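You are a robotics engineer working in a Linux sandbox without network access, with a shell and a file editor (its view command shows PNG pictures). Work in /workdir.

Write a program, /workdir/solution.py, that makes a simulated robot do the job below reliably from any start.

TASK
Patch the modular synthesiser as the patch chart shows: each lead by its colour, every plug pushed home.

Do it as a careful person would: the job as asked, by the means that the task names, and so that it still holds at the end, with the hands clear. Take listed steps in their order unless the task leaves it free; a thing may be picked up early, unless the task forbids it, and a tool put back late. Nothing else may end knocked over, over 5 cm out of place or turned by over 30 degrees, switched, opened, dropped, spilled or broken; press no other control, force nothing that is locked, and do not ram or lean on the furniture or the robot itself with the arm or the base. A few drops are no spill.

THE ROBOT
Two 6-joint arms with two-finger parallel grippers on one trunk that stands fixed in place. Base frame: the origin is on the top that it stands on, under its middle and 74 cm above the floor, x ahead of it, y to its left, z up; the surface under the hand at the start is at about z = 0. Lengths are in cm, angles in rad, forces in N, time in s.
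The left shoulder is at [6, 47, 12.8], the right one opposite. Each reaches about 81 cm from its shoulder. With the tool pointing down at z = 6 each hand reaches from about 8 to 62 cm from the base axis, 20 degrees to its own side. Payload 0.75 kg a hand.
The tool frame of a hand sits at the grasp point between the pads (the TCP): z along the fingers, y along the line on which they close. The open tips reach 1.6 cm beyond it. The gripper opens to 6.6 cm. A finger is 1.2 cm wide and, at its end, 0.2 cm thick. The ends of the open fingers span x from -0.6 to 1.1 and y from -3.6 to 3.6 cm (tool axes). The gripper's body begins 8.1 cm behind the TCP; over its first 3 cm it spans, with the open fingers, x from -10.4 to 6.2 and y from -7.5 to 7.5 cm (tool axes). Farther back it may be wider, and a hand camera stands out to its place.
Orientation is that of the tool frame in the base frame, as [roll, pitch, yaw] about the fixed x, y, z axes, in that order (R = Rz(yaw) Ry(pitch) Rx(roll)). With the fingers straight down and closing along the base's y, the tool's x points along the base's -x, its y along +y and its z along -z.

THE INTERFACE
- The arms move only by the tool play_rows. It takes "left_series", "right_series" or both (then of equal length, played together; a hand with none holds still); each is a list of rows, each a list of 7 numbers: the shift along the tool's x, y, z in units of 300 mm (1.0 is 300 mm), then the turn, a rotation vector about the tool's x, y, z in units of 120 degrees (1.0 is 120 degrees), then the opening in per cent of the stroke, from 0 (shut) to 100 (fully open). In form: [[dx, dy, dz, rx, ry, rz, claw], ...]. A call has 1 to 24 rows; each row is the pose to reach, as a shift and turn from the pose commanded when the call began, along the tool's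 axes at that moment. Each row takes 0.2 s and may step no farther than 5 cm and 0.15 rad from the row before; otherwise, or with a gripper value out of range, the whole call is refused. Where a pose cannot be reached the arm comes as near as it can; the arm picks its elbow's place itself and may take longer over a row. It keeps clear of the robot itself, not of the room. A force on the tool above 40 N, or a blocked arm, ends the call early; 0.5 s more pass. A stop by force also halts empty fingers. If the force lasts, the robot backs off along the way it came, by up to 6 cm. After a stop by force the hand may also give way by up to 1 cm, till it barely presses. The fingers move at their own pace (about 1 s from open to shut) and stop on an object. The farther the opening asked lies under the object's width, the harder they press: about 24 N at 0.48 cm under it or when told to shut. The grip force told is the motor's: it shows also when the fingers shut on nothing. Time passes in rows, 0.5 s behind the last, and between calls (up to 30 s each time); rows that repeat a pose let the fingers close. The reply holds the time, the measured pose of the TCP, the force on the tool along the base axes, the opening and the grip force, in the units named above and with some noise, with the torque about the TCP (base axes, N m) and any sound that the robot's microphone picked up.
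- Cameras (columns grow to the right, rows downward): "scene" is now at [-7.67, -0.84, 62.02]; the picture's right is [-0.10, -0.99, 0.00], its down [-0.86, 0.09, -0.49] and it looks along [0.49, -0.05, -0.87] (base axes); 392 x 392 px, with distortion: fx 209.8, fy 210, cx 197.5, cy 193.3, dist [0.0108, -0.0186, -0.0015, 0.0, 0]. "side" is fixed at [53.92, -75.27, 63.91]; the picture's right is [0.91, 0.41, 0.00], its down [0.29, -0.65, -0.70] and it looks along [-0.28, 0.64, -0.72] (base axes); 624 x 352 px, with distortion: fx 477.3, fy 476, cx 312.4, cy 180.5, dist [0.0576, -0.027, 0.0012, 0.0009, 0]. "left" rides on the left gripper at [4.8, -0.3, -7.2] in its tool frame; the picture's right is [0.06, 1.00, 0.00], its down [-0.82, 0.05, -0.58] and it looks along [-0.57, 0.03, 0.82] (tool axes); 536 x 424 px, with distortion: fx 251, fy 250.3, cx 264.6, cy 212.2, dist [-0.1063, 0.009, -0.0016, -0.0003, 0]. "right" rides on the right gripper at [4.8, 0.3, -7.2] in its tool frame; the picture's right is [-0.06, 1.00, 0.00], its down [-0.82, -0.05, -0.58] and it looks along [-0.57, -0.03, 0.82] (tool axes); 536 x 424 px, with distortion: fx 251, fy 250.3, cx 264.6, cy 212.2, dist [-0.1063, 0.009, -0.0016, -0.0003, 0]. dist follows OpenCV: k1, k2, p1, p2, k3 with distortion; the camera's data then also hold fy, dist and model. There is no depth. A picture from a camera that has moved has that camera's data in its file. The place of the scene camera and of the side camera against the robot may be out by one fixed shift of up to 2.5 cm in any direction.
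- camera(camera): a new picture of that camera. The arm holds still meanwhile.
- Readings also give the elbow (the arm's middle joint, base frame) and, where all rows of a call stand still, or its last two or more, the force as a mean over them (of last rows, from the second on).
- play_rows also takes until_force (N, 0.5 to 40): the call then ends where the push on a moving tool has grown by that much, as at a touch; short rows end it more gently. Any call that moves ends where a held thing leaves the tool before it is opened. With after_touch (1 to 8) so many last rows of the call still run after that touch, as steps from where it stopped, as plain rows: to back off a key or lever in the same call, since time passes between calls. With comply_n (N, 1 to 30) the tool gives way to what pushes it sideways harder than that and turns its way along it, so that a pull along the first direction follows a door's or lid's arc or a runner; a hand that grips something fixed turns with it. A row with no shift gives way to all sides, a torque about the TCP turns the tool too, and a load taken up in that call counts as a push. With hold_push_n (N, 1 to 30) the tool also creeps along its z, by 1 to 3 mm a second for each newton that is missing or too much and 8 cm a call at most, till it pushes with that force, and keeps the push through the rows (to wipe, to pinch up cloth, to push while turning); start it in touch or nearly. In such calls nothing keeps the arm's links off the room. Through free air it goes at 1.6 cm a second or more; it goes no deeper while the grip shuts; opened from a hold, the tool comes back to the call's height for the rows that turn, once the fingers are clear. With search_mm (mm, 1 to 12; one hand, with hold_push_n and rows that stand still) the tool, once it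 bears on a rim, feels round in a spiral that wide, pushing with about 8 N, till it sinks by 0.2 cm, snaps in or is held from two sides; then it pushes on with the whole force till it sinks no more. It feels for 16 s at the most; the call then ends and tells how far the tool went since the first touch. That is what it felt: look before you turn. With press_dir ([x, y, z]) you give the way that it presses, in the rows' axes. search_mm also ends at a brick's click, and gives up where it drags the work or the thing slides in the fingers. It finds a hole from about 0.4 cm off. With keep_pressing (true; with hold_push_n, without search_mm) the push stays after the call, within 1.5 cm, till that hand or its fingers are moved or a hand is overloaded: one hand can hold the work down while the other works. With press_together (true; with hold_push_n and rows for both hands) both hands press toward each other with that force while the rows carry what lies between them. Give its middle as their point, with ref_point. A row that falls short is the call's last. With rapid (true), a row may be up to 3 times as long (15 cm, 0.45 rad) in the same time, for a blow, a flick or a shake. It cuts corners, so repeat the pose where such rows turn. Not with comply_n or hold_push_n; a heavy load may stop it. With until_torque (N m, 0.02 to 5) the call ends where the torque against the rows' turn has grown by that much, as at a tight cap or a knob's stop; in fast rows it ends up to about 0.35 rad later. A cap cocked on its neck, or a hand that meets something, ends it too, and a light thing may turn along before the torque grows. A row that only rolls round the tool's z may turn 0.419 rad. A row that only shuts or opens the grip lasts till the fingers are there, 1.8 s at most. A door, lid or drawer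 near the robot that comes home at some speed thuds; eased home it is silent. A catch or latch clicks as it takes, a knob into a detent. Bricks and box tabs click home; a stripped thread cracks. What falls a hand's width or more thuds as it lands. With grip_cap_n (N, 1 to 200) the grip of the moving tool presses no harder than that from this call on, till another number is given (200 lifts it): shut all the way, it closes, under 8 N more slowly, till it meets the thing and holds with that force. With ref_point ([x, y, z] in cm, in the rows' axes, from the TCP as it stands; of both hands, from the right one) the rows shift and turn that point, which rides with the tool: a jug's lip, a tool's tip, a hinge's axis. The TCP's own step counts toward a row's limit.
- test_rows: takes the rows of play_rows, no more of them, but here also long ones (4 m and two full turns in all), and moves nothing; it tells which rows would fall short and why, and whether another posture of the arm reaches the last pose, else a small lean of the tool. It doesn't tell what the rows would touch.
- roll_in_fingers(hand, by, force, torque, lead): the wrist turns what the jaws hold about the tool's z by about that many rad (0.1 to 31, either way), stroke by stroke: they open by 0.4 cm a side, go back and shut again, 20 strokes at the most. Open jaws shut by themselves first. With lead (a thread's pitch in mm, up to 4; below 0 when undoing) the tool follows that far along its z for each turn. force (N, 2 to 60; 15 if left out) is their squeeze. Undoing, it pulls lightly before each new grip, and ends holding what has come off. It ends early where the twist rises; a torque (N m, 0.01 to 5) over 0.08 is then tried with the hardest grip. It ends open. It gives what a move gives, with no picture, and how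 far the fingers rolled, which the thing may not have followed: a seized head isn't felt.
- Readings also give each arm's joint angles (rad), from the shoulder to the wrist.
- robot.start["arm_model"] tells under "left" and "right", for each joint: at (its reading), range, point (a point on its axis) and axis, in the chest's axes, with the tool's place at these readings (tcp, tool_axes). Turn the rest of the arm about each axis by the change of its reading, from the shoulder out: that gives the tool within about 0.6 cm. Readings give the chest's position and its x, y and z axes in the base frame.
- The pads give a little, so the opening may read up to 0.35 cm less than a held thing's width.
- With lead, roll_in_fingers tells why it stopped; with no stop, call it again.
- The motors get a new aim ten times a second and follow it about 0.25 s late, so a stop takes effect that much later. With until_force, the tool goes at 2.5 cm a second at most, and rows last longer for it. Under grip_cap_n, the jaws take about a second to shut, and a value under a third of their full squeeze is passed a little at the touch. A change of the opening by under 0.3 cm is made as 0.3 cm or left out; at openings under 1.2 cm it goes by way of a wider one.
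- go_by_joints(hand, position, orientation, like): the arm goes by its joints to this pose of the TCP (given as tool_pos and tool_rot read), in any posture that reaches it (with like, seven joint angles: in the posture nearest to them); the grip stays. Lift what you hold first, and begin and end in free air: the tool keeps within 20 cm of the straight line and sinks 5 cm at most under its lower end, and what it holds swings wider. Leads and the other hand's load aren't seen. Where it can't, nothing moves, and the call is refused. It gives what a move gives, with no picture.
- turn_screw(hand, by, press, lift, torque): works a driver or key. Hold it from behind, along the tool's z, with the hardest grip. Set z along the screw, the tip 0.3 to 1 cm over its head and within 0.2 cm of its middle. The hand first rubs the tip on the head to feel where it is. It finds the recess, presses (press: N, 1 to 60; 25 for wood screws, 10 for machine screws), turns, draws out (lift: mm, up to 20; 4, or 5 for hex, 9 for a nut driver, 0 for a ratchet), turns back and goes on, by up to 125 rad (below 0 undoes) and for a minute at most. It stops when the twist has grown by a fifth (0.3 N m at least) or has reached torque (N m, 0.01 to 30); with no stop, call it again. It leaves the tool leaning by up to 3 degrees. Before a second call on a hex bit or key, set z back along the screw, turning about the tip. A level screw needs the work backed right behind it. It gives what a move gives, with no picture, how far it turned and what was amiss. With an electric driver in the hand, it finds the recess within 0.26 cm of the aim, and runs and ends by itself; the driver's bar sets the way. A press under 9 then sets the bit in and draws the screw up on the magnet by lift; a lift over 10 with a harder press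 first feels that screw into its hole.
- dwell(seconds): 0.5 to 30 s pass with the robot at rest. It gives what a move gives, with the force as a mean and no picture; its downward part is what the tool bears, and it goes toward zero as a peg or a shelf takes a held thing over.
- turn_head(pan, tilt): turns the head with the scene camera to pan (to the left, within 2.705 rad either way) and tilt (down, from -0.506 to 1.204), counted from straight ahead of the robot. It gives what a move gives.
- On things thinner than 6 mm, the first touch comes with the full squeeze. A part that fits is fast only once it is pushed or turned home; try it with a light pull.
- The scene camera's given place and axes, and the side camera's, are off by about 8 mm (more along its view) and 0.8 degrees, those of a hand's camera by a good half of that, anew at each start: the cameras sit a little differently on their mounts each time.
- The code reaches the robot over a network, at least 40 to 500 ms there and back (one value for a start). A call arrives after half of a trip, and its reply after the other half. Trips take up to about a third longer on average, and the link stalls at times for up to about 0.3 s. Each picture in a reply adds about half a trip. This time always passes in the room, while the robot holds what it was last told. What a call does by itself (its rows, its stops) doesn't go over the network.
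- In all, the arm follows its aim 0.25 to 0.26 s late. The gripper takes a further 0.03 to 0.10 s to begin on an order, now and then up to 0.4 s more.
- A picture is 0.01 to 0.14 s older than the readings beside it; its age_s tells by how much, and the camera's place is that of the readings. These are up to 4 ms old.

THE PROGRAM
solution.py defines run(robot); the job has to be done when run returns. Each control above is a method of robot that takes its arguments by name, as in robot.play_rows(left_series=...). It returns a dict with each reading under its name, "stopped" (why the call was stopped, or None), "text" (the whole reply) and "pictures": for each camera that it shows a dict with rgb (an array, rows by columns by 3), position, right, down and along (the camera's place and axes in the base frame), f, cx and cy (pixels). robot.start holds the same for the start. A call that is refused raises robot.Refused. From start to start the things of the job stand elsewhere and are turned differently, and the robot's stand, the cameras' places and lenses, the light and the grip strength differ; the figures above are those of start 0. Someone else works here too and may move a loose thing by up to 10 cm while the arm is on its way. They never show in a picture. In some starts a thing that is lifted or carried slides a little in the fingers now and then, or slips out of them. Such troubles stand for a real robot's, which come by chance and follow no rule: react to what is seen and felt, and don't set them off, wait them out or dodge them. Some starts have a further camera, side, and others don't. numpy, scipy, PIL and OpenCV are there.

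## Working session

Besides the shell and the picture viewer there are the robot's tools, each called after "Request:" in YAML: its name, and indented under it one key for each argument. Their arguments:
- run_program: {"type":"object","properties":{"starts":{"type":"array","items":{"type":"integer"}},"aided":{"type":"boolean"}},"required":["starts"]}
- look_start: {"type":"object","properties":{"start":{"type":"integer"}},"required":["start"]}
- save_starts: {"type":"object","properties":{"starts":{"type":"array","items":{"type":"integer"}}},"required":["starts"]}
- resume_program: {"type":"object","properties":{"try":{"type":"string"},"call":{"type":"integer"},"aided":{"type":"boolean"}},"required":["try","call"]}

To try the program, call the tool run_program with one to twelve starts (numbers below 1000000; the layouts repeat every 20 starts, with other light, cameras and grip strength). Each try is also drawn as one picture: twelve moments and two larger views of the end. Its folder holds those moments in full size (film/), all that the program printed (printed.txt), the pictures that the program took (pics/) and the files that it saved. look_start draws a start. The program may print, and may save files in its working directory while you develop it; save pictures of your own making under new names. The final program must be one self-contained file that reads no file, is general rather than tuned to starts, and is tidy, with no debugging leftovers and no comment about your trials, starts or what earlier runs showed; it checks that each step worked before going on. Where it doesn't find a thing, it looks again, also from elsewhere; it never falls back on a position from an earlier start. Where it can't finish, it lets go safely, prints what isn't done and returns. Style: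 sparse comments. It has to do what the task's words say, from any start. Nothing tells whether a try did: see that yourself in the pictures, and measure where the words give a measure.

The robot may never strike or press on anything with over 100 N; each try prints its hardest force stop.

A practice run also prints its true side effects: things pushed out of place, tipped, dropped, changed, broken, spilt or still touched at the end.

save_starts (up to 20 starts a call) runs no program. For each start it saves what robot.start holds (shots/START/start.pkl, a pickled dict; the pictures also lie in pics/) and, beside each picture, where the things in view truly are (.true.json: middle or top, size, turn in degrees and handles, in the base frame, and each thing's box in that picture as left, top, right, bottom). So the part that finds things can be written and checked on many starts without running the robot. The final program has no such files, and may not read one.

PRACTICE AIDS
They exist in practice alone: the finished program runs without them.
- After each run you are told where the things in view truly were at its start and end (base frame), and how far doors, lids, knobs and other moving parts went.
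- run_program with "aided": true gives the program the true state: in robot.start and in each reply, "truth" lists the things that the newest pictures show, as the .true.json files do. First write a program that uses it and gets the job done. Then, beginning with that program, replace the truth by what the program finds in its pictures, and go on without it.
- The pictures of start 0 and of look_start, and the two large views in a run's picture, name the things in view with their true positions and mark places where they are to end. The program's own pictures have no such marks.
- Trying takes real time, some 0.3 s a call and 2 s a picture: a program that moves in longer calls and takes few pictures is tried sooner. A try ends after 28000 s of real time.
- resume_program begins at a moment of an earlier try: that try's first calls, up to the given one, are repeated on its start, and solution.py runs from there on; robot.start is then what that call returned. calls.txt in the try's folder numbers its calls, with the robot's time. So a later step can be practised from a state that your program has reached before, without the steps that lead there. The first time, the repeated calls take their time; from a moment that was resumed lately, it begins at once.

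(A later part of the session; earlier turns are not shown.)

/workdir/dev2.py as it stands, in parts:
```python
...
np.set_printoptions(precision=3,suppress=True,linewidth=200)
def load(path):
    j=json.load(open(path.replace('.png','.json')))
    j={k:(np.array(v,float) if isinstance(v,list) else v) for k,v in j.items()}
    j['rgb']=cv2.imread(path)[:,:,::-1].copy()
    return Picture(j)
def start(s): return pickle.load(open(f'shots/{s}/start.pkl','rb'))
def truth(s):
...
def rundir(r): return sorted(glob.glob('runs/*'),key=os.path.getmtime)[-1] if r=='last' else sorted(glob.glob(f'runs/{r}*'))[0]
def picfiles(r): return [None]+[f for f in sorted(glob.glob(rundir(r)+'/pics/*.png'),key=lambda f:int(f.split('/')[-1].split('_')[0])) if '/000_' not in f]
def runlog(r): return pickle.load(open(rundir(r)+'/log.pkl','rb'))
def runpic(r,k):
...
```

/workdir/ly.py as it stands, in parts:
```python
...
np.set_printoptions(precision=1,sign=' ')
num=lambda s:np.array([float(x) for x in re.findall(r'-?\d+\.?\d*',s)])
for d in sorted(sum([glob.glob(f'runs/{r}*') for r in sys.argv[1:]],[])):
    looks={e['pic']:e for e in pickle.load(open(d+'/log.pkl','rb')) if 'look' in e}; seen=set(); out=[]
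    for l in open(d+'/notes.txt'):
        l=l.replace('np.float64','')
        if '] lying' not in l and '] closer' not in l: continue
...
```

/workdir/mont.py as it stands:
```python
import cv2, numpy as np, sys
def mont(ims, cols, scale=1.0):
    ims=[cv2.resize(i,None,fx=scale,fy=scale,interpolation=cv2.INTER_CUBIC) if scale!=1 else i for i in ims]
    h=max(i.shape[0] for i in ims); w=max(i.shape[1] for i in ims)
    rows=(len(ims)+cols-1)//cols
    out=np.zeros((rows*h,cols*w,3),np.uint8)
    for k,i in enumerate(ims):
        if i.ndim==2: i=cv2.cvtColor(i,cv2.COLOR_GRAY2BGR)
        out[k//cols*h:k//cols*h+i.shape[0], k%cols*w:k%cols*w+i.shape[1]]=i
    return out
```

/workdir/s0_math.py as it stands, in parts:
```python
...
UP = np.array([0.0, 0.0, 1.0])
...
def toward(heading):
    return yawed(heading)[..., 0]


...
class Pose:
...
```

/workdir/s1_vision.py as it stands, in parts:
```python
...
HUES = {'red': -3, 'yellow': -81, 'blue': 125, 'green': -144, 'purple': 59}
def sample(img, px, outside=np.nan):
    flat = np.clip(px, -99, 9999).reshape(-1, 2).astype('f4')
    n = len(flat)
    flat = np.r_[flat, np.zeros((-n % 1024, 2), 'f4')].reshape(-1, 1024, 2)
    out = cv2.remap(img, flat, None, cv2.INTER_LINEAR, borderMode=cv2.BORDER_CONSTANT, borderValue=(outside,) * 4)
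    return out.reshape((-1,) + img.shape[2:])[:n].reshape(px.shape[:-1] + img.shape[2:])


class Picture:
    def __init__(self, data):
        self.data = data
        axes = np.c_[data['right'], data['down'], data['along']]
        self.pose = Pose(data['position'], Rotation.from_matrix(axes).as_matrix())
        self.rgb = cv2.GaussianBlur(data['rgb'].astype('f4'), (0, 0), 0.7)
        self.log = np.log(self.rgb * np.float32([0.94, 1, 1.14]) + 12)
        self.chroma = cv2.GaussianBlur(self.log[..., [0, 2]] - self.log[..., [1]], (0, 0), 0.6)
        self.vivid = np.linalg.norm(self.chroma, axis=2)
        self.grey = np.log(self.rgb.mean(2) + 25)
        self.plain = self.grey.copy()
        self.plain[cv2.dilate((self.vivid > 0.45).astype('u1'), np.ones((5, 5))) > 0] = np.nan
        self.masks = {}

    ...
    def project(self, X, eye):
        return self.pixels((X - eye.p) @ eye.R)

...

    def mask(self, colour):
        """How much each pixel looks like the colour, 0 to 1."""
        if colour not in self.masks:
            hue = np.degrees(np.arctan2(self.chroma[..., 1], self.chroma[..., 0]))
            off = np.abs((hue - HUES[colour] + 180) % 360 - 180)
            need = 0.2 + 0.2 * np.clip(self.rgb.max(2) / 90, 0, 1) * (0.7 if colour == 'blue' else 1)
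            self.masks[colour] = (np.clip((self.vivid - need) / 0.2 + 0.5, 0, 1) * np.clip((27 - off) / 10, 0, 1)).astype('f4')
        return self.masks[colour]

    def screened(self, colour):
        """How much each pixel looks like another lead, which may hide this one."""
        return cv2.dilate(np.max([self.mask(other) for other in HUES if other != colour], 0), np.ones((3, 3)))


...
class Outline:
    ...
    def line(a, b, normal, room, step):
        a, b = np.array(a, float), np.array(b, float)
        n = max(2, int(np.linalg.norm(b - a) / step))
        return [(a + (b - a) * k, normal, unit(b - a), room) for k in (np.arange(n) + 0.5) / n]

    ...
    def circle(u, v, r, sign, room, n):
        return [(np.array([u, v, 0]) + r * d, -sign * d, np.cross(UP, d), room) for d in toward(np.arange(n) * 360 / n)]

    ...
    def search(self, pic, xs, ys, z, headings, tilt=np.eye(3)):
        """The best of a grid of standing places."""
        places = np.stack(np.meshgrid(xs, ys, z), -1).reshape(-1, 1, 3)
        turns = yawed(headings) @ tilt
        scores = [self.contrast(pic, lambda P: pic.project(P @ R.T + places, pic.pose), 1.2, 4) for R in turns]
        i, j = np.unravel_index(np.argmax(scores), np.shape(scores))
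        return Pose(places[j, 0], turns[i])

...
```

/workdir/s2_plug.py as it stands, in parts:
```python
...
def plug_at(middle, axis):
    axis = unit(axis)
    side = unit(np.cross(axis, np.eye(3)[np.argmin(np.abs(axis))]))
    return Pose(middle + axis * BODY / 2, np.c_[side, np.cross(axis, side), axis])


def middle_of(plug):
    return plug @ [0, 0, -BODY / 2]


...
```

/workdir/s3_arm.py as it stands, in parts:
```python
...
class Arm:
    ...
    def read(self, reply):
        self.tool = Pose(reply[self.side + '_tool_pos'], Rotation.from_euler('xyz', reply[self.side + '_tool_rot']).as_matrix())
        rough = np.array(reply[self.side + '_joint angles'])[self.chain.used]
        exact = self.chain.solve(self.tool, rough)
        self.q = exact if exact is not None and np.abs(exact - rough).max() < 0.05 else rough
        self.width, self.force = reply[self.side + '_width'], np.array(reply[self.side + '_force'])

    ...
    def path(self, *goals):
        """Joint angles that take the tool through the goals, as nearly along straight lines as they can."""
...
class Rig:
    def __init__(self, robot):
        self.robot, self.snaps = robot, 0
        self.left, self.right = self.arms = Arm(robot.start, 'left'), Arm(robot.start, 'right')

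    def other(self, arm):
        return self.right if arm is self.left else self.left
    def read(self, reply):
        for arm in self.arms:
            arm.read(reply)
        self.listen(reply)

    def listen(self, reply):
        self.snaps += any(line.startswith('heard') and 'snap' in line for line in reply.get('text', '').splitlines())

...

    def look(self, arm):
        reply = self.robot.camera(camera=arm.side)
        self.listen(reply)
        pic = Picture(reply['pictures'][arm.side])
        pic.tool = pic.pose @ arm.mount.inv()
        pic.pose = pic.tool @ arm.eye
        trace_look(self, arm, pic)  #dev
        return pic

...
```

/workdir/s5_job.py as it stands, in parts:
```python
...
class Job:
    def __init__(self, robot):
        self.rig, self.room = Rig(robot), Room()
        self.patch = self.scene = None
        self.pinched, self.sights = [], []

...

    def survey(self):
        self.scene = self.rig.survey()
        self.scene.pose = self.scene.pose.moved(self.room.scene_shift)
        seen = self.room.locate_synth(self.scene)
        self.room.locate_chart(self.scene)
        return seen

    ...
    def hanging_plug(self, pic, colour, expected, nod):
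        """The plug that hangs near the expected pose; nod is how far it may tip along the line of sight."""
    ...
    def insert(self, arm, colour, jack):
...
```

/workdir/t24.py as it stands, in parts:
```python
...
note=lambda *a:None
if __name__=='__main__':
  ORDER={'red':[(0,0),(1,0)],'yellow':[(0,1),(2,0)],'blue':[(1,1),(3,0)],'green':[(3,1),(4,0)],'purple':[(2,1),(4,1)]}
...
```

View /workdir/v/a.png

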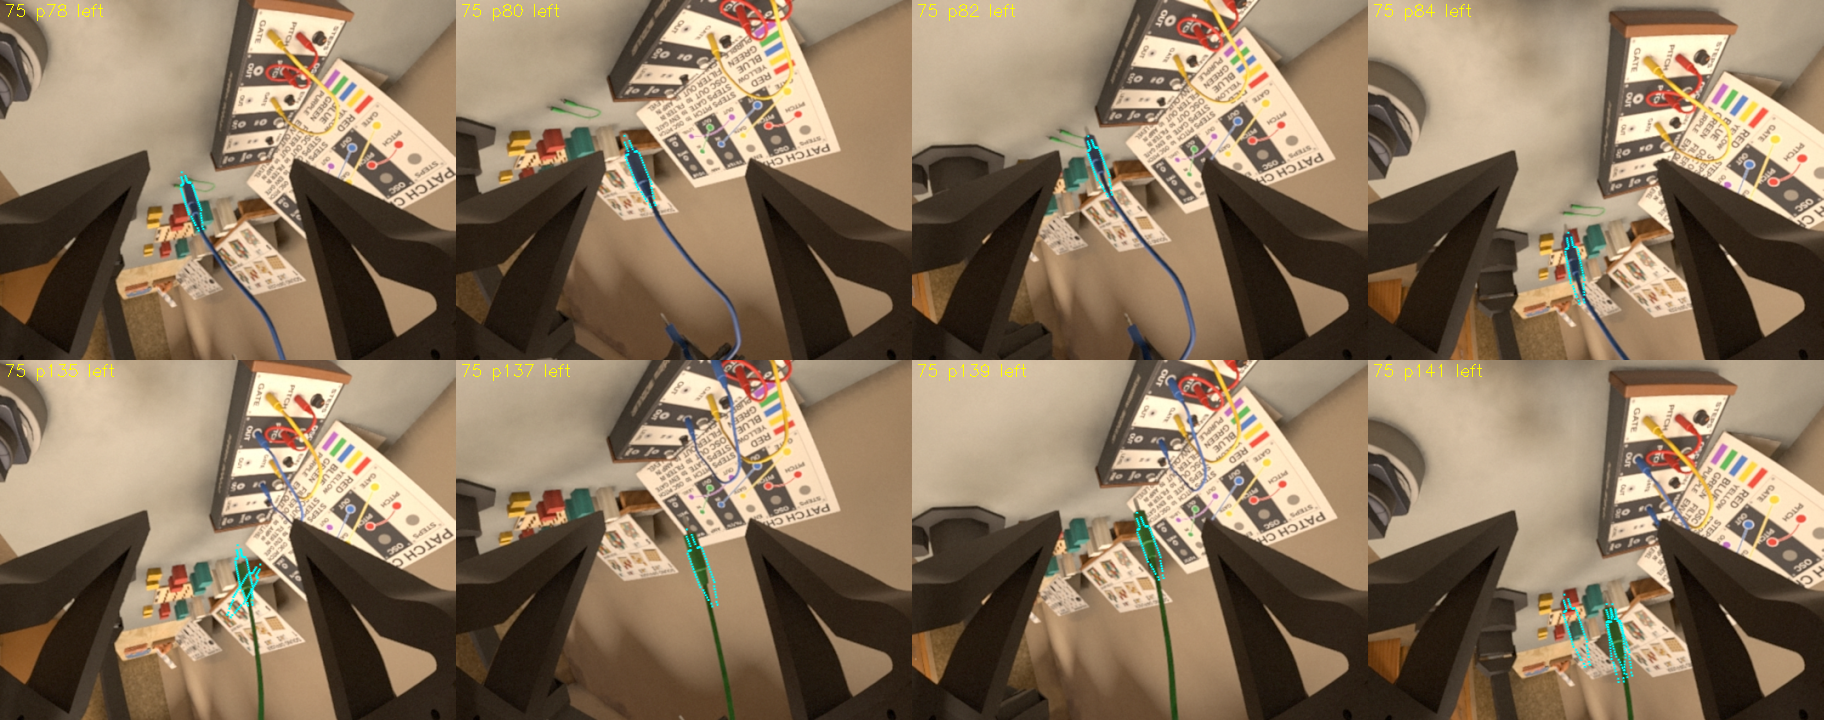

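```bash
cd /workdir && cat > t27.py <<'E'
exec(open('dev2.py').read())
import re
from multiprocessing import Pool
def one(d):
    r=d.split('/')[1]; F=picfiles(r); L=runlog(r)
    lines=[l.replace('np.float64','') for l in open(d+'/notes.txt')]
    col=None; info={}
    for l in lines[::-1]:
        m=re.search(r'CHECKPOINT (red|yellow|blue|green|purple)',l)
        if m: col=m[1]
        m=re.match(r'\[\d+ p(\d+)\] (hanging|closer) (.*)',l)
        if m and col:
            v=[float(x) for x in re.findall(r'-?\d+\.?\d*',m[3])]
            info.setdefault(int(m[1]),[]).insert(0,(col,m[2],v[7] if m[2]=='hanging' else v[6]))
    marks={}
    for e in L:
        if 'marks' in e and e['marks'][1]==(255,255,0): marks.setdefault(e['pic'],[]).append(e['marks'][0])
    rows=[]
    for k,I in info.items():
        if len(marks.get(k,[]))<len(I): continue
        j=int(np.argmax([i[2] for i in I])); px=marks[k][j]
        im=cv2.imread(F[k])[:,:,::-1].astype('f4')
        a,b=px[2:12],px[32:42]
        pts=np.concatenate([a+(b-a)*t for t in (.25,.4,.5,.6,.75)])
        rows.append((r,F[k].split('_')[-1][:-4],k,*I[j],np.median(sample(im,pts,0),0)))
    cast={}
    for k in (1,2):
        cast[F[k].split('_')[-1][:-4]]=F[k]
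    return rows,{r:cast}
if __name__=='__main__':
    D=[d for d in sorted(glob.glob('runs/*')) if d[5:8] in ('025','030','024','023','022','021','020','019','018') and os.path.exists(d+'/log.pkl') and len(glob.glob(d+'/pics/*.png'))>60]
    print(len(D)); rows=[];casts={}
    with Pool(4) as p:
        for a,b in p.map(one,D): rows+=a; casts.update(b)
    pickle.dump((rows,casts),open('colours.pkl','wb')); print(len(rows))
E
nproc; python3 t27.py; python3 - <<'E'
exec(open('/workdir/dev2.py').read())
rows,casts=pickle.load(open('colours.pkl','rb'))
for r,c in casts.items():
    out=[]
    for side,f in c.items():
        im=cv2.imread(f)[:,:,::-1].astype('f4'); top=im[:110].reshape(-1,3); m=np.median(top,0)
        sh=[np.median([x[5] for x in rows if x[0]==r and x[1]==side and x[3]==k and x[4]=='hanging'] or [np.nan]) for k in HUES]
        out.append(f"{side[0]} {m.round(0).astype(int)} {np.log(m[0]/m[1]):+.2f} {np.log(m[2]/m[1]):+.2f} sh "+' '.join(f'{x:.2f}' for x in sh))
    print(r[-2:],' | '.join(out))
E
```

```text
2
32
2831
t0 l [102  93  81] +0.09 -0.14 sh 19.10 20.05 nan nan nan | r [126 123 111] +0.02 -0.10 sh 20.70 19.00 nan nan nan
t0 l [102  93  81] +0.09 -0.14 sh 0.86 0.86 0.90 0.88 nan | r [126 123 111] +0.02 -0.10 sh 0.88 0.93 0.87 0.86 0.95
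40 l [121 112  92] +0.08 -0.20 sh 0.89 0.80 0.91 0.80 0.87 | r [121 116  98] +0.04 -0.17 sh 0.89 0.96 0.87 0.88 0.85
41 l [108 101  92] +0.07 -0.09 sh 0.92 0.78 0.87 0.74 nan | r [118 106  92] +0.11 -0.14 sh 0.92 0.86 0.90 0.92 0.78
42 l [116 103  83] +0.12 -0.22 sh 0.95 0.86 0.87 0.79 0.53 | r [120 117 101] +0.03 -0.15 sh 0.93 0.96 0.91 0.84 0.90
43 l [105 103  93] +0.02 -0.10 sh 0.88 0.81 0.84 0.92 0.88 | r [104 109 100] -0.05 -0.09 sh 0.88 0.96 1.00 0.92 0.94
44 l [121 113  97] +0.07 -0.15 sh 0.94 0.94 0.90 0.76 0.91 | r [120 110  94] +0.09 -0.16 sh 0.93 0.97 0.87 0.94 0.86
45 l [149 148 140] +0.01 -0.06 sh 0.91 0.76 0.92 0.99 0.92 | r [149 155 144] -0.04 -0.07 sh 0.94 0.90 0.82 0.90 0.86
46 l [142 132 113] +0.07 -0.16 sh 0.90 0.89 0.84 0.86 0.89 | r [122 116  98] +0.05 -0.17 sh 0.94 0.92 0.90 1.03 0.92
47 l [122 116 108] +0.05 -0.07 sh 0.93 0.92 0.93 0.85 0.96 | r [113 113 110] +0.00 -0.03 sh 0.98 1.00 0.92 0.90 0.94
48 l [120 116 106] +0.03 -0.09 sh 0.92 nan 0.90 0.83 0.96 | r [152 151 142] +0.01 -0.06 sh 0.97 nan 0.96 0.94 0.94
49 l [158 154 142] +0.03 -0.08 sh 0.95 0.83 0.86 0.91 0.94 | r [103 105  97] -0.02 -0.08 sh 0.96 0.98 0.98 0.92 0.90
50 l [144 134 114] +0.07 -0.16 sh 0.80 0.80 0.78 0.79 0.89 | r [136 132 112] +0.03 -0.16 sh 0.91 0.91 0.90 0.96 0.97
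51 l [198 185 157] +0.07 -0.16 sh 0.97 0.90 0.94 0.87 0.92 | r [160 148 125] +0.08 -0.17 sh 0.96 0.98 0.91 1.02 0.98
52 l [125 119 109] +0.05 -0.09 sh 1.02 0.86 0.92 0.92 0.95 | r [106 107 100] -0.01 -0.07 sh 0.92 0.98 0.84 0.86 0.89
53 l [127 114  98] +0.11 -0.15 sh 0.96 0.86 0.85 0.95 0.94 | r [132 127 109] +0.04 -0.15 sh 0.98 0.78 0.92 0.93 0.95
54 l [133 123 109] +0.08 -0.12 sh 0.95 0.91 0.94 0.93 0.91 | r [121 120 114] +0.01 -0.05 sh 1.00 0.96 0.98 0.96 0.89
55 l [148 136 120] +0.08 -0.13 sh 0.89 0.86 0.88 0.81 0.99 | r [122 113  98] +0.08 -0.14 sh 0.80 0.96 0.92 1.06 0.96
56 l [128 122 119] +0.05 -0.02 sh 0.98 0.90 0.95 0.82 1.00 | r [133 129 112] +0.03 -0.14 sh 0.92 1.00 0.93 1.00 0.92
61 l [91 84 72] +0.08 -0.15 sh 0.76 0.74 0.84 0.90 0.87 | r [124 116  99] +0.07 -0.16 sh 0.96 0.85 0.94 1.04 0.86
57 l [124 124 109] +0.00 -0.13 sh 0.95 0.82 0.90 0.84 0.79 | r [120 111  95] +0.08 -0.16 sh 0.90 0.90 0.94 0.99 0.94
58 l [152 137 119] +0.10 -0.14 sh 0.89 0.87 0.87 0.91 0.99 | r [148 138 127] +0.07 -0.08 sh 0.90 0.94 0.94 0.91 0.92
59 l [119 109  91] +0.09 -0.18 sh 1.04 0.92 1.00 0.92 0.97 | r [135 134 120] +0.01 -0.11 sh 0.94 0.93 0.92 0.90 0.91
64 l [157 156 134] +0.01 -0.15 sh 0.97 0.92 0.94 0.89 0.97 | r [161 153 132] +0.05 -0.15 sh 0.94 0.88 0.90 0.93 0.94
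67 l [117 111  92] +0.05 -0.19 sh 0.97 0.85 0.90 0.96 0.82 | r [105 106  93] -0.01 -0.13 sh 0.94 1.00 0.93 0.93 0.97
68 l [130 120  99] +0.08 -0.19 sh 0.96 0.86 0.93 0.81 0.91 | r [129 122 100] +0.06 -0.20 sh 0.93 0.98 0.84 1.11 0.94
70 l [116 105  88] +0.10 -0.18 sh 0.88 0.87 0.97 0.92 0.96 | r [126 115 100] +0.09 -0.14 sh 0.90 0.97 0.96 0.98 1.02
72 l [131 117 102] +0.11 -0.14 sh 0.92 0.92 0.85 0.87 0.95 | r [130 120 105] +0.08 -0.13 sh 0.94 0.95 0.94 0.99 0.90
73 l [159 146 123] +0.09 -0.17 sh 0.94 0.68 0.85 0.58 nan | r [183 179 155] +0.02 -0.14 sh 0.94 0.93 0.92 0.94 nan
75 l [161 138 110] +0.15 -0.23 sh 0.85 0.89 0.29 0.22 0.65 | r [150 149 126] +0.01 -0.17 sh 0.92 0.90 0.94 nan 0.92
76 l [131 126 109] +0.04 -0.14 sh 1.03 0.93 0.90 0.89 1.00 | r [112 109  95] +0.03 -0.14 sh 0.90 1.00 0.94 1.00 0.93
81 l [128 118 106] +0.08 -0.11 sh 0.91 0.72 0.90 0.91 0.87 | r [124 121 109] +0.02 -0.10 sh 0.98 0.94 0.94 0.99 0.90
```

```bash
cd /workdir && cat > t28.py <<'E'
exec(open('dev2.py').read())
rows,casts=pickle.load(open('colours.pkl','rb'))
W={(r,s):np.median(cv2.imread(f)[:,:,::-1].astype('f4')[:110].reshape(-1,3),0) for r,c in casts.items() for s,f in c.items()}
import matplotlib; matplotlib.use('Agg'); import matplotlib.pyplot as plt
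fig,ax=plt.subplots(2,2,figsize=(16,12))
for col,(name) in enumerate(('fixed','balanced')):
    for c in HUES:
        R=[x for x in rows if x[3]==c and 'start0' not in x[0] and (x[5]>0.55 or x[0].endswith(('75','73')))]
        rgb=np.array([x[6]*(np.array([.94,1,1.14]) if col==0 else W[x[0],x[1]][1]/W[x[0],x[1]]) for x in R])
        lg=np.log(rgb+12); ch=lg[:,[0,2]]-lg[:,[1]]
        bad=np.array([x[5]<.55 for x in R])
        ax[0,col].scatter(*ch[~bad].T,c=c if c!='yellow' else 'orange',s=5); ax[0,col].scatter(*ch[bad].T,c=c if c!='yellow' else 'orange',s=25,marker='x')
        ax[1,col].scatter(rgb.max(1),np.linalg.norm(ch,axis=1),c=c if c!='yellow' else 'orange',s=5)
        for d in (-22,0,22): ax[0,col].plot(*np.outer([0,1.5],toward(HUES[c]+d)[:2]).T,c='k',lw=.4)
    x=np.arange(200); ax[1,col].plot(x,.2+.2*np.clip(x/90,0,1),'k'); ax[0,col].set_aspect(1)
plt.tight_layout(); plt.savefig('v/a.png',dpi=80)
E
python3 t28.py
```

```text
Traceback (most recent call last):
  File "/workdir/t28.py", line 4, in <module>
    import matplotlib; matplotlib.use('Agg'); import matplotlib.pyplot as plt
    ^^^^^^^^^^^^^^^^^
ModuleNotFoundError: No module named 'matplotlib'
```

View /workdir/v/a.png

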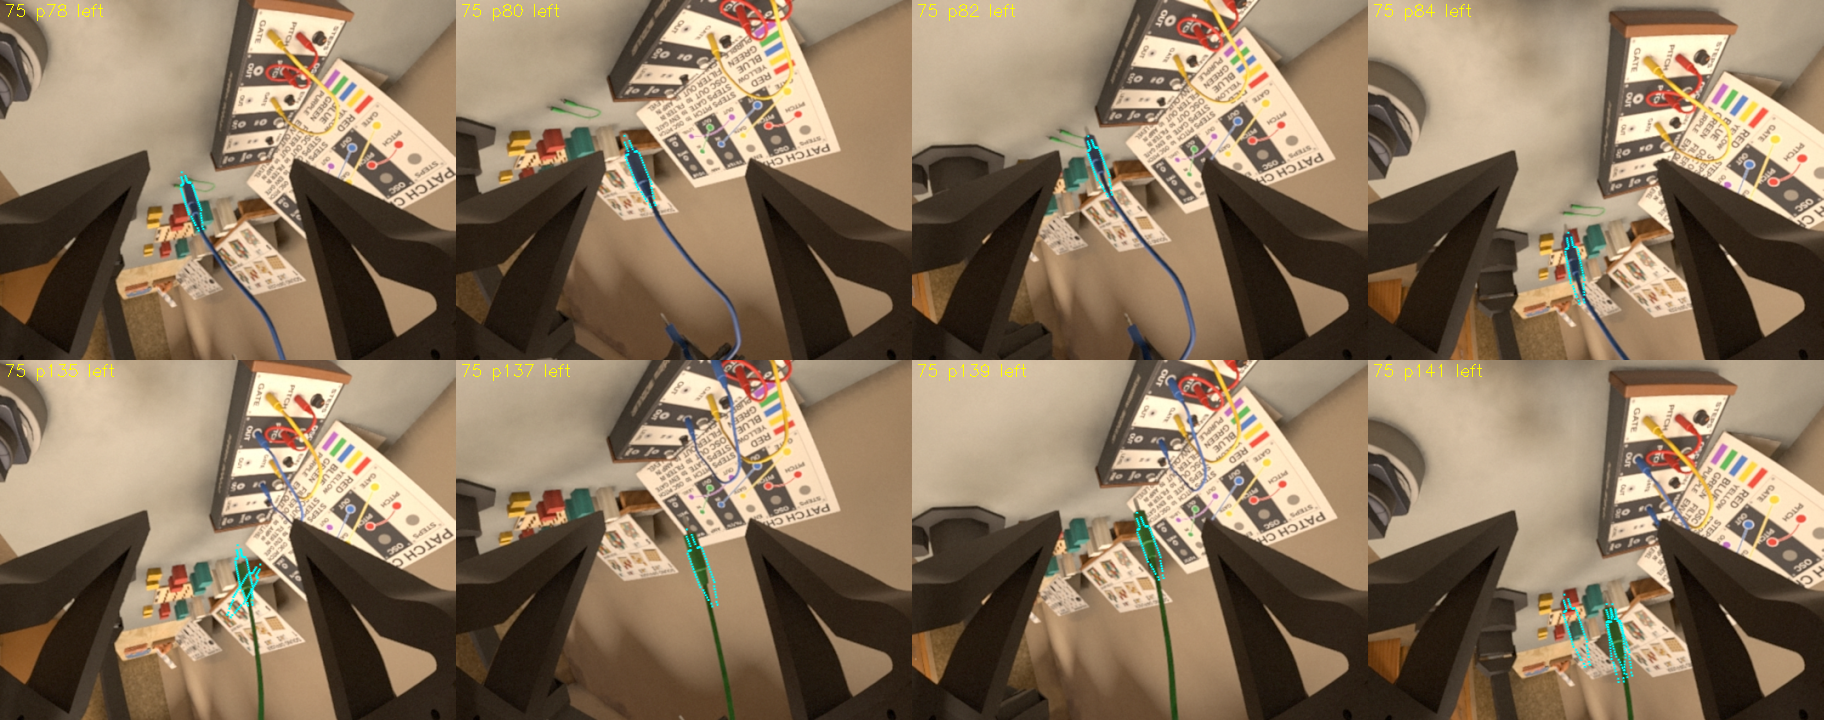

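```bash
cd /workdir && cat > t28.py <<'E'
exec(open('dev2.py').read())
rows,casts=pickle.load(open('colours.pkl','rb'))
W={(r,s):np.median(cv2.imread(f)[:,:,::-1].astype('f4')[:110].reshape(-1,3),0) for r,c in casts.items() for s,f in c.items()}
BG=dict(red=(0,0,220),yellow=(0,160,220),blue=(220,60,0),green=(0,150,0),purple=(180,0,160))
ims=[]
for col in range(2):
    a=np.full((700,800,3),255,'u1'); b=np.full((350,800,3),255,'u1')
    P=lambda ch:(int(330+ch[0]*300),int(290-ch[1]*260))
    for c in HUES:
        R=[x for x in rows if x[3]==c and 'start0' not in x[0] and (x[5]>0.55 or x[0].endswith(('75','73')))]
        rgb=np.array([x[6]*(np.array([.94,1,1.14]) if col==0 else W[x[0],x[1]][1]/W[x[0],x[1]]) for x in R])
        lg=np.log(rgb+12); ch=lg[:,[0,2]]-lg[:,[1]]
        for x,v,m in zip(R,ch,rgb.max(1)):
            cv2.circle(a,P(v),1 if x[5]>.55 else 4,BG[c],1); cv2.circle(b,(int(m*3),int(340-200*np.linalg.norm(v))),1 if x[5]>.55 else 4,BG[c],1)
        for d in (-22,0,22): cv2.line(a,P([0,0]),P(1.5*toward(HUES[c]+d)),(150,150,150))
    for x in range(260): b[int(340-200*(.2+.2*min(x/90,1))),3*x]=0
    ims.append(np.vstack([a,b]))
cv2.imwrite('v/a.png',np.hstack(ims))
E
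python3 t28.py
```

```text
(no output)
```

View /workdir/v/a.png

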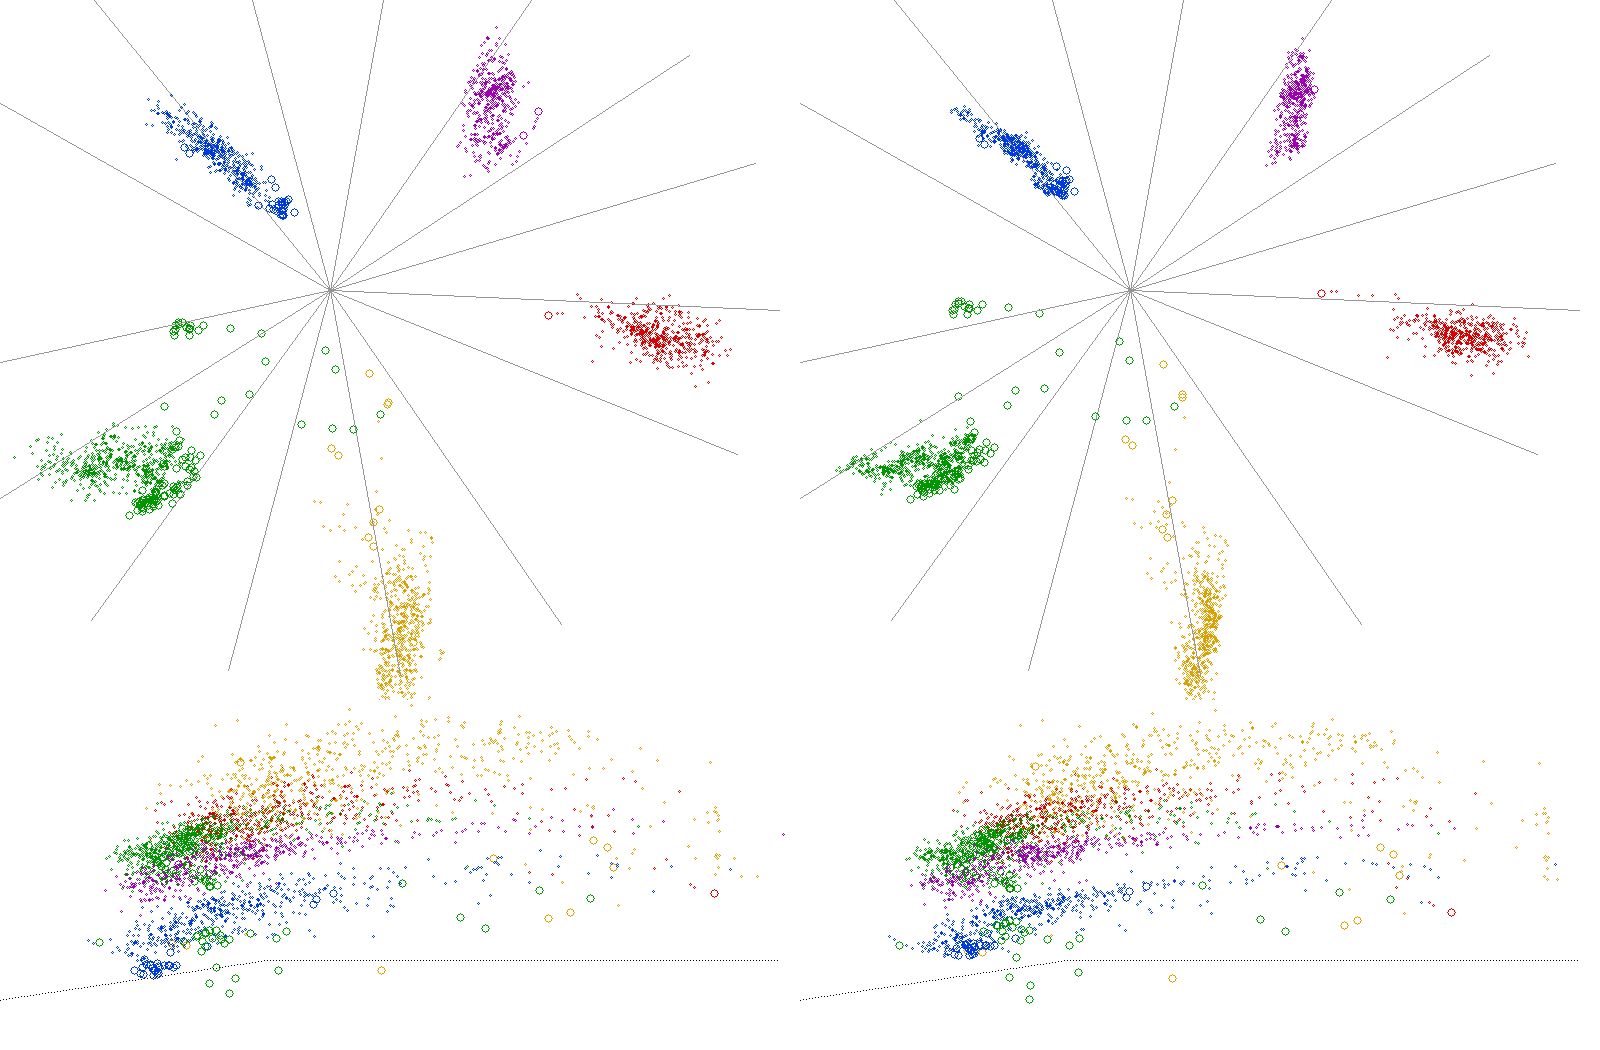

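```bash
cd /workdir && python3 - <<'E'
def rep(a,b):
    global s
    assert s.count(a)==1,(s.count(a),a)
    s=s.replace(a,b)
s=open('s1_vision.py').read()
rep('''    def __init__(self, data):
        self.data = data
''','''    def __init__(self, data, gains=1.0):
        self.data = data
''')
rep('''        self.log = np.log(self.rgb * np.float32([0.94, 1, 1.14]) + 12)
        self.chroma = cv2.GaussianBlur(self.log[..., [0, 2]] - self.log[..., [1]], (0, 0), 0.6)
''','''        log = np.log(self.rgb * np.float32(gains) + 12)
        self.chroma = cv2.GaussianBlur(log[..., [0, 2]] - log[..., [1]], (0, 0), 0.6)
''')
rep('''    def mask(self, colour):
''','''    def white_balance(self):
        """The gains that turn the table grey."""
        table = np.stack(np.meshgrid(np.arange(10, 42), np.arange(-40, 41), 0), -1).reshape(-1, 3)
        rgb = sample(self.rgb, self.project(table, self.pose)) + 1
        rgb = rgb[rgb[:, 1] > 0.6 * np.nanpercentile(rgb[:, 1], 75)]
        return np.median(rgb[:, [1]] / rgb, 0)

    def mask(self, colour):
''')
open('s1_vision.py','w').write(s)
s=open('s3_arm.py').read()
rep('''        self.left, self.right = self.arms = Arm(robot.start, 'left'), Arm(robot.start, 'right')
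''','''        self.left, self.right = self.arms = Arm(robot.start, 'left'), Arm(robot.start, 'right')
        self.gains = {name: Picture(robot.start['pictures'][name]).white_balance() for name in ('left', 'right', 'scene')}
''')
rep('''        reply = self.robot.camera(camera=arm.side)
        self.listen(reply)
        pic = Picture(reply['pictures'][arm.side])
''','''        pic = self.picture(arm.side)
''')
rep('''    def look(self, arm):
''','''    def picture(self, camera):
        reply = self.robot.camera(camera=camera)
        self.listen(reply)
        return Picture(reply['pictures'][camera], self.gains[camera])

    def look(self, arm):
''')
rep('''
    def survey(self):
        return Picture(self.robot.camera(camera='scene')['pictures']['scene'])
''','')
open('s3_arm.py','w').write(s)
s=open('s5_job.py').read()
rep("self.scene = self.rig.survey()","self.scene = self.rig.picture('scene')")
open('s5_job.py','w').write(s)
s=open('dev2.py').read()
rep('''    return Picture(j)
''','''    if not balance: return Picture(j)
    d=os.path.dirname(path); cam=path.split('_')[-1]; key=(d,cam)
    if key not in GAINS: GAINS[key]=load(sorted(glob.glob(d+'/*_'+cam))[0],False).white_balance()
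    return Picture(j,GAINS[key])
''')
rep('def load(path):','GAINS={}\ndef load(path,balance=True):')
open('dev2.py','w').write(s)
E
grep -n "\.log\b" s[0-9]_*.py | grep -v np.log; ls runs/030_start75/pics | head -8; cat > t29.py <<'E'
exec(open('dev2.py').read())
rows,casts=pickle.load(open('colours.pkl','rb'))
G={}
for r,c in casts.items():
    out=[]
    for s,f in c.items():
        m=np.median(cv2.imread(f)[:,:,::-1].astype('f4')[:110].reshape(-1,3),0); G[r,s]=g=load(f,False).white_balance()
        out.append(np.log(g*m/m[1])[[0,2]].round(2))
    f=sorted(glob.glob(f'runs/{r}/pics/*scene.png'))
    if r[-1] in '0358': print(r,*out,'scene',[np.log(load(x,False).white_balance())[[0,2]].round(2) for x in f[:2]])
for c in HUES:
    R=[x for x in rows if x[3]==c and 'start0' not in x[0] and x[5]>0.5]
    rgb=np.array([x[6]*G[x[0],x[1]] for x in R]); lg=np.log(rgb+12); ch=lg[:,[0,2]]-lg[:,[1]]
    print(c,np.percentile(np.degrees(np.arctan2(ch[:,1],ch[:,0])),[0.5,5,50,95,99.5]).round(),np.percentile(np.linalg.norm(ch,axis=1),[.5,5,50]).round(2))
E
python3 t29.py
```

```text
000_left.json
000_left.png
000_right.json
000_right.png
000_scene.json
000_scene.png
000_side.json
000_side.png
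019_start0 [ 0.03 -0.02] [ 0.01 -0.01] scene [array([-0.07,  0.13], dtype=float32), array([-0.07,  0.13], dtype=float32)]
022_start0 [ 0.03 -0.02] [ 0.01 -0.01] scene [array([-0.07,  0.13], dtype=float32), array([-0.07,  0.13], dtype=float32)]
024_start40 [ 0.03 -0.02] [ 0.02 -0.  ] scene [array([-0.03,  0.16], dtype=float32), array([-0.03,  0.16], dtype=float32)]
024_start43 [ 0.02 -0.01] [-0.01 -0.01] scene [array([-0.03,  0.13], dtype=float32), array([-0.03,  0.13], dtype=float32)]
024_start45 [ 0.01 -0.01] [-0.   -0.01] scene [array([-0.02,  0.1 ], dtype=float32), array([-0.02,  0.1 ], dtype=float32)]
025_start48 [0.01 0.01] [ 0.   -0.01] scene [array([-0.02,  0.08], dtype=float32), array([-0.02,  0.08], dtype=float32)]
025_start50 [ 0.01 -0.02] [ 0.   -0.02] scene [array([-0.04,  0.16], dtype=float32), array([-0.04,  0.16], dtype=float32)]
025_start53 [ 0.03 -0.  ] [ 0.   -0.01] scene [array([-0.01,  0.13], dtype=float32), array([-0.01,  0.13], dtype=float32)]
025_start55 [ 0.02 -0.01] [-0.  0.] scene [array([-0.08,  0.16], dtype=float32), array([-0.08,  0.16], dtype=float32)]
030_start58 [ 0.05 -0.02] [ 0.01 -0.01] scene [array([-0.04,  0.12], dtype=float32), array([-0.04,  0.11], dtype=float32)]
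030_start68 [0.01 0.  ] [ 0.   -0.01] scene [array([-0.05,  0.19], dtype=float32), array([-0.05,  0.19], dtype=float32)]
030_start70 [ 0.01 -0.02] [ 0.01 -0.01] scene [array([-0.05,  0.16], dtype=float32), array([-0.05,  0.15], dtype=float32)]
030_start73 [ 0.05 -0.01] [ 0.   -0.01] scene [array([-0.04,  0.16], dtype=float32), array([-0.04,  0.16], dtype=float32)]
030_start75 [ 0.01 -0.01] [-0.   -0.01] scene [array([-0.  ,  0.16], dtype=float32), array([-0.  ,  0.16], dtype=float32)]
red [-15. -12.  -9.  -6.  -2.] [0.79 0.96 1.13]
yellow [-88. -83. -79. -75. -71.] [0.8  1.01 1.33]
blue [118. 120. 124. 129. 131.] [0.42 0.45 0.65]
green [-145. -143. -136. -129. -127.] [0.76 0.81 0.96]
purple [43. 44. 52. 57. 58.] [0.7  0.75 0.92]
```

```bash
cd /workdir && sed -i "s/^HUES = .*/HUES = {'red': -6, 'yellow': -80, 'blue': 124, 'green': -136, 'purple': 51}/" s1_vision.py && cat > t30.py <<'E'
exec(open('dev2.py').read())
import re
from multiprocessing import Pool
note=mark_plug=true_plugs=lambda *a:None
def one(r):
    d='runs/'+r; F=picfiles(r); L={e['pic']:e for e in runlog(r) if 'look' in e}
    lines=[l.replace('np.float64','') for l in open(d+'/notes.txt')]
    col='green' if r.endswith('73') else 'purple'; best={}
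    for l in lines[::-1]:
        m=re.search(r'CHECKPOINT (red|yellow|blue|green|purple)',l)
        if m: col=m[1]
        m=re.match(r'\[\d+ p(\d+)\] hanging (.*)',l)
        if m:
            v=np.array([float(x) for x in re.findall(r'-?\d+\.?\d*',m[2])]); k=int(m[1])
            if k not in best or v[7]>best[k][1][7]: best[k]=(col,v)
    out=[]
    for k,(c,v) in sorted(best.items()):
        if v[7]>0.8 and k%5: continue
        pic=load(F[k]); pic.pose=Pose(*L[k]['eye'])
        axis=v[4:7] if v[7]>.5 else -UP
        global note
        got=[]; note=lambda *a: got.append(a)
        p=Job.hanging_plug(None,pic,c,plug_at(v[1:4],axis),0.15)
        out.append((k,c,L[k]['look'],v[7],max([g[4] for g in got] or [0]),p and np.linalg.norm(middle_of(p)-v[1:4])))
    return r,out
if __name__=='__main__':
  with Pool(2) as p:
    for r,out in p.map(one,[os.path.basename(d) for a in sys.argv[1:] for d in sorted(glob.glob(f'runs/{a}*'))]):
        o=np.array([x[3:5] for x in out])
        print(r,len(out),'old<.5',(o[:,0]<.5).sum(),'new<.5',(o[:,1]<.5).sum(),'mean',o.mean(0),[(x[0],x[1][0],x[2][0],x[3],round(float(x[4]),2)) for x in out if x[4]<.62])
E
python3 t30.py 030 024_start42 025_start61 | sed 's/np.float64//g' | cut -c1-700
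```

```text
030_start57 33 old<.5 1 new<.5 0 mean [0.795 0.825] []
030_start58 26 old<.5 0 new<.5 0 mean [0.827 0.848] [(89, 'b', 'l', (0.56), 0.62)]
030_start59 21 old<.5 0 new<.5 0 mean [0.872 0.894] []
030_start64 20 old<.5 0 new<.5 0 mean [0.885 0.896] []
030_start67 22 old<.5 0 new<.5 0 mean [0.865 0.897] []
030_start68 28 old<.5 3 new<.5 0 mean [0.79  0.857] []
030_start70 20 old<.5 0 new<.5 0 mean [0.907 0.926] []
030_start72 20 old<.5 0 new<.5 0 mean [0.869 0.908] []
030_start73 129 old<.5 43 new<.5 17 mean [0.605 0.72 ] [(79, 'y', 'r', (0.56), 0.54), (80, 'y', 'r', (0.6), 0.58), (82, 'y', 'r', (0.6), 0.52), (89, 'y', 'l', (0.55), 0.58), (90, 'y', 'l', (0.57), 0.53), (91, 'y', 'l', (0.48), 0.5), (92, 'y', 'l', (0.59), 0.57), (93, 'y', 'l', (0.57), 0.62), (96, 'y', 'l', (0.44), 0.51), (97, 'y', 'l', (0.4), 0.4), (98, 'y', 'l', (0.53), 0.58), (99, 'y', 'l', (0.54), 0.54), (102, 'y', 'l', (0.42), 0.46), (103, 'y', 'l', (0.46), 0.46), (161, 'b', 'l', (0.36), 0.6), (162, 'b', 'l', (0.46), 0.58), (163, 'b', 'l', (0.4), 0.6), (264, 'g', 'l', (0.54), 0.57), (265, 'g', 'l', (0.57), 0.6), (266, 'g', 'l', (0.6), 0.6), (288, 'g', 'l', (0.43), 0.26), (289, 'g', 'l', 
030_start75 133 old<.5 92 new<.5 9 mean [0.368 0.847] [(20, 'r', 'l', (0.5), 0.56), (82, 'b', 'l', (0.24), 0.5), (84, 'b', 'l', (0.09), 0.46), (85, 'b', 'l', (0.11), 0.37), (86, 'b', 'l', (0.29), 0.35), (90, 'b', 'l', (0.24), 0.46), (92, 'b', 'l', (0.09), 0.14), (93, 'b', 'l', (0.14), 0.11), (94, 'b', 'l', (0.23), 0.27), (100, 'b', 'l', (0.23), 0.4), (101, 'b', 'l', (0.29), 0.4)]
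030_start76 20 old<.5 0 new<.5 0 mean [0.907 0.912] []
030_start81 31 old<.5 3 new<.5 2 mean [0.775 0.81 ] [(40, 'y', 'l', (0.5), 0.58), (41, 'y', 'l', (0.48), 0.58), (43, 'y', 'l', (0.44), 0.42), (44, 'y', 'l', (0.46), 0.46)]
024_start42 19 old<.5 4 new<.5 0 mean [0.722 0.861] [(75, 'g', 'l', (0.38), 0.56)]
025_start61 44 old<.5 0 new<.5 2 mean [0.785 0.803] [(20, 'r', 'l', (0.54), 0.52), (22, 'r', 'l', (0.65), 0.47), (42, 'y', 'l', (0.62), 0.58), (45, 'y', 'l', (0.52), 0.48), (100, 'b', 'l', (0.7), 0.6), (166, 'p', 'r', (0.56), 0.5)]
```

```bash
cd /workdir && cat > t31.py <<'E'
exec(open('dev2.py').read())
# t31.py run:k:colour ...  crop + mask
ims=[]
for a in sys.argv[1:]:
    r,k,c=a.split(':'); r=r.replace('_','_start'); k=int(k); c=[x for x in HUES if x[0]==c][0]
    pic=load(picfiles(r)[k]); M=[e['marks'][0] for e in runlog(r) if 'marks' in e and e['pic']==k and e['marks'][1]==(255,255,0)]
    m=pic.mask(c); ctr=max(M,key=lambda px:sample(m,(px[2:12]+px[32:42])/2,0).mean()).mean(0) if M else np.array([268,212])
    x0,y0=int(np.clip(ctr[0]-45,0,446)),int(np.clip(ctr[1]-65,0,294))
    A=(255*(pic.data['rgb'][y0:y0+130,x0:x0+90,::-1]/255.)**.6).astype('u1'); B=(np.dstack([m,m,np.maximum(m,.5*pic.screened(c))])[y0:y0+130,x0:x0+90]*255).astype('u1')
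    i=cv2.resize(np.hstack([A,B]),None,fx=2.5,fy=2.5,interpolation=cv2.INTER_CUBIC); cv2.putText(i,a,(4,16),0,0.55,(0,255,255),1); ims.append(i)
cv2.imwrite('v/a.png',mont(ims,4))
E
python3 t31.py 030_73:79:y 030_73:90:y 030_73:97:y 030_73:103:y 030_73:161:b 030_73:265:g 030_73:288:g 030_73:289:g 030_75:84:b 030_75:93:b 030_81:43:y 025_61:22:r
```

```text
(no output)
```

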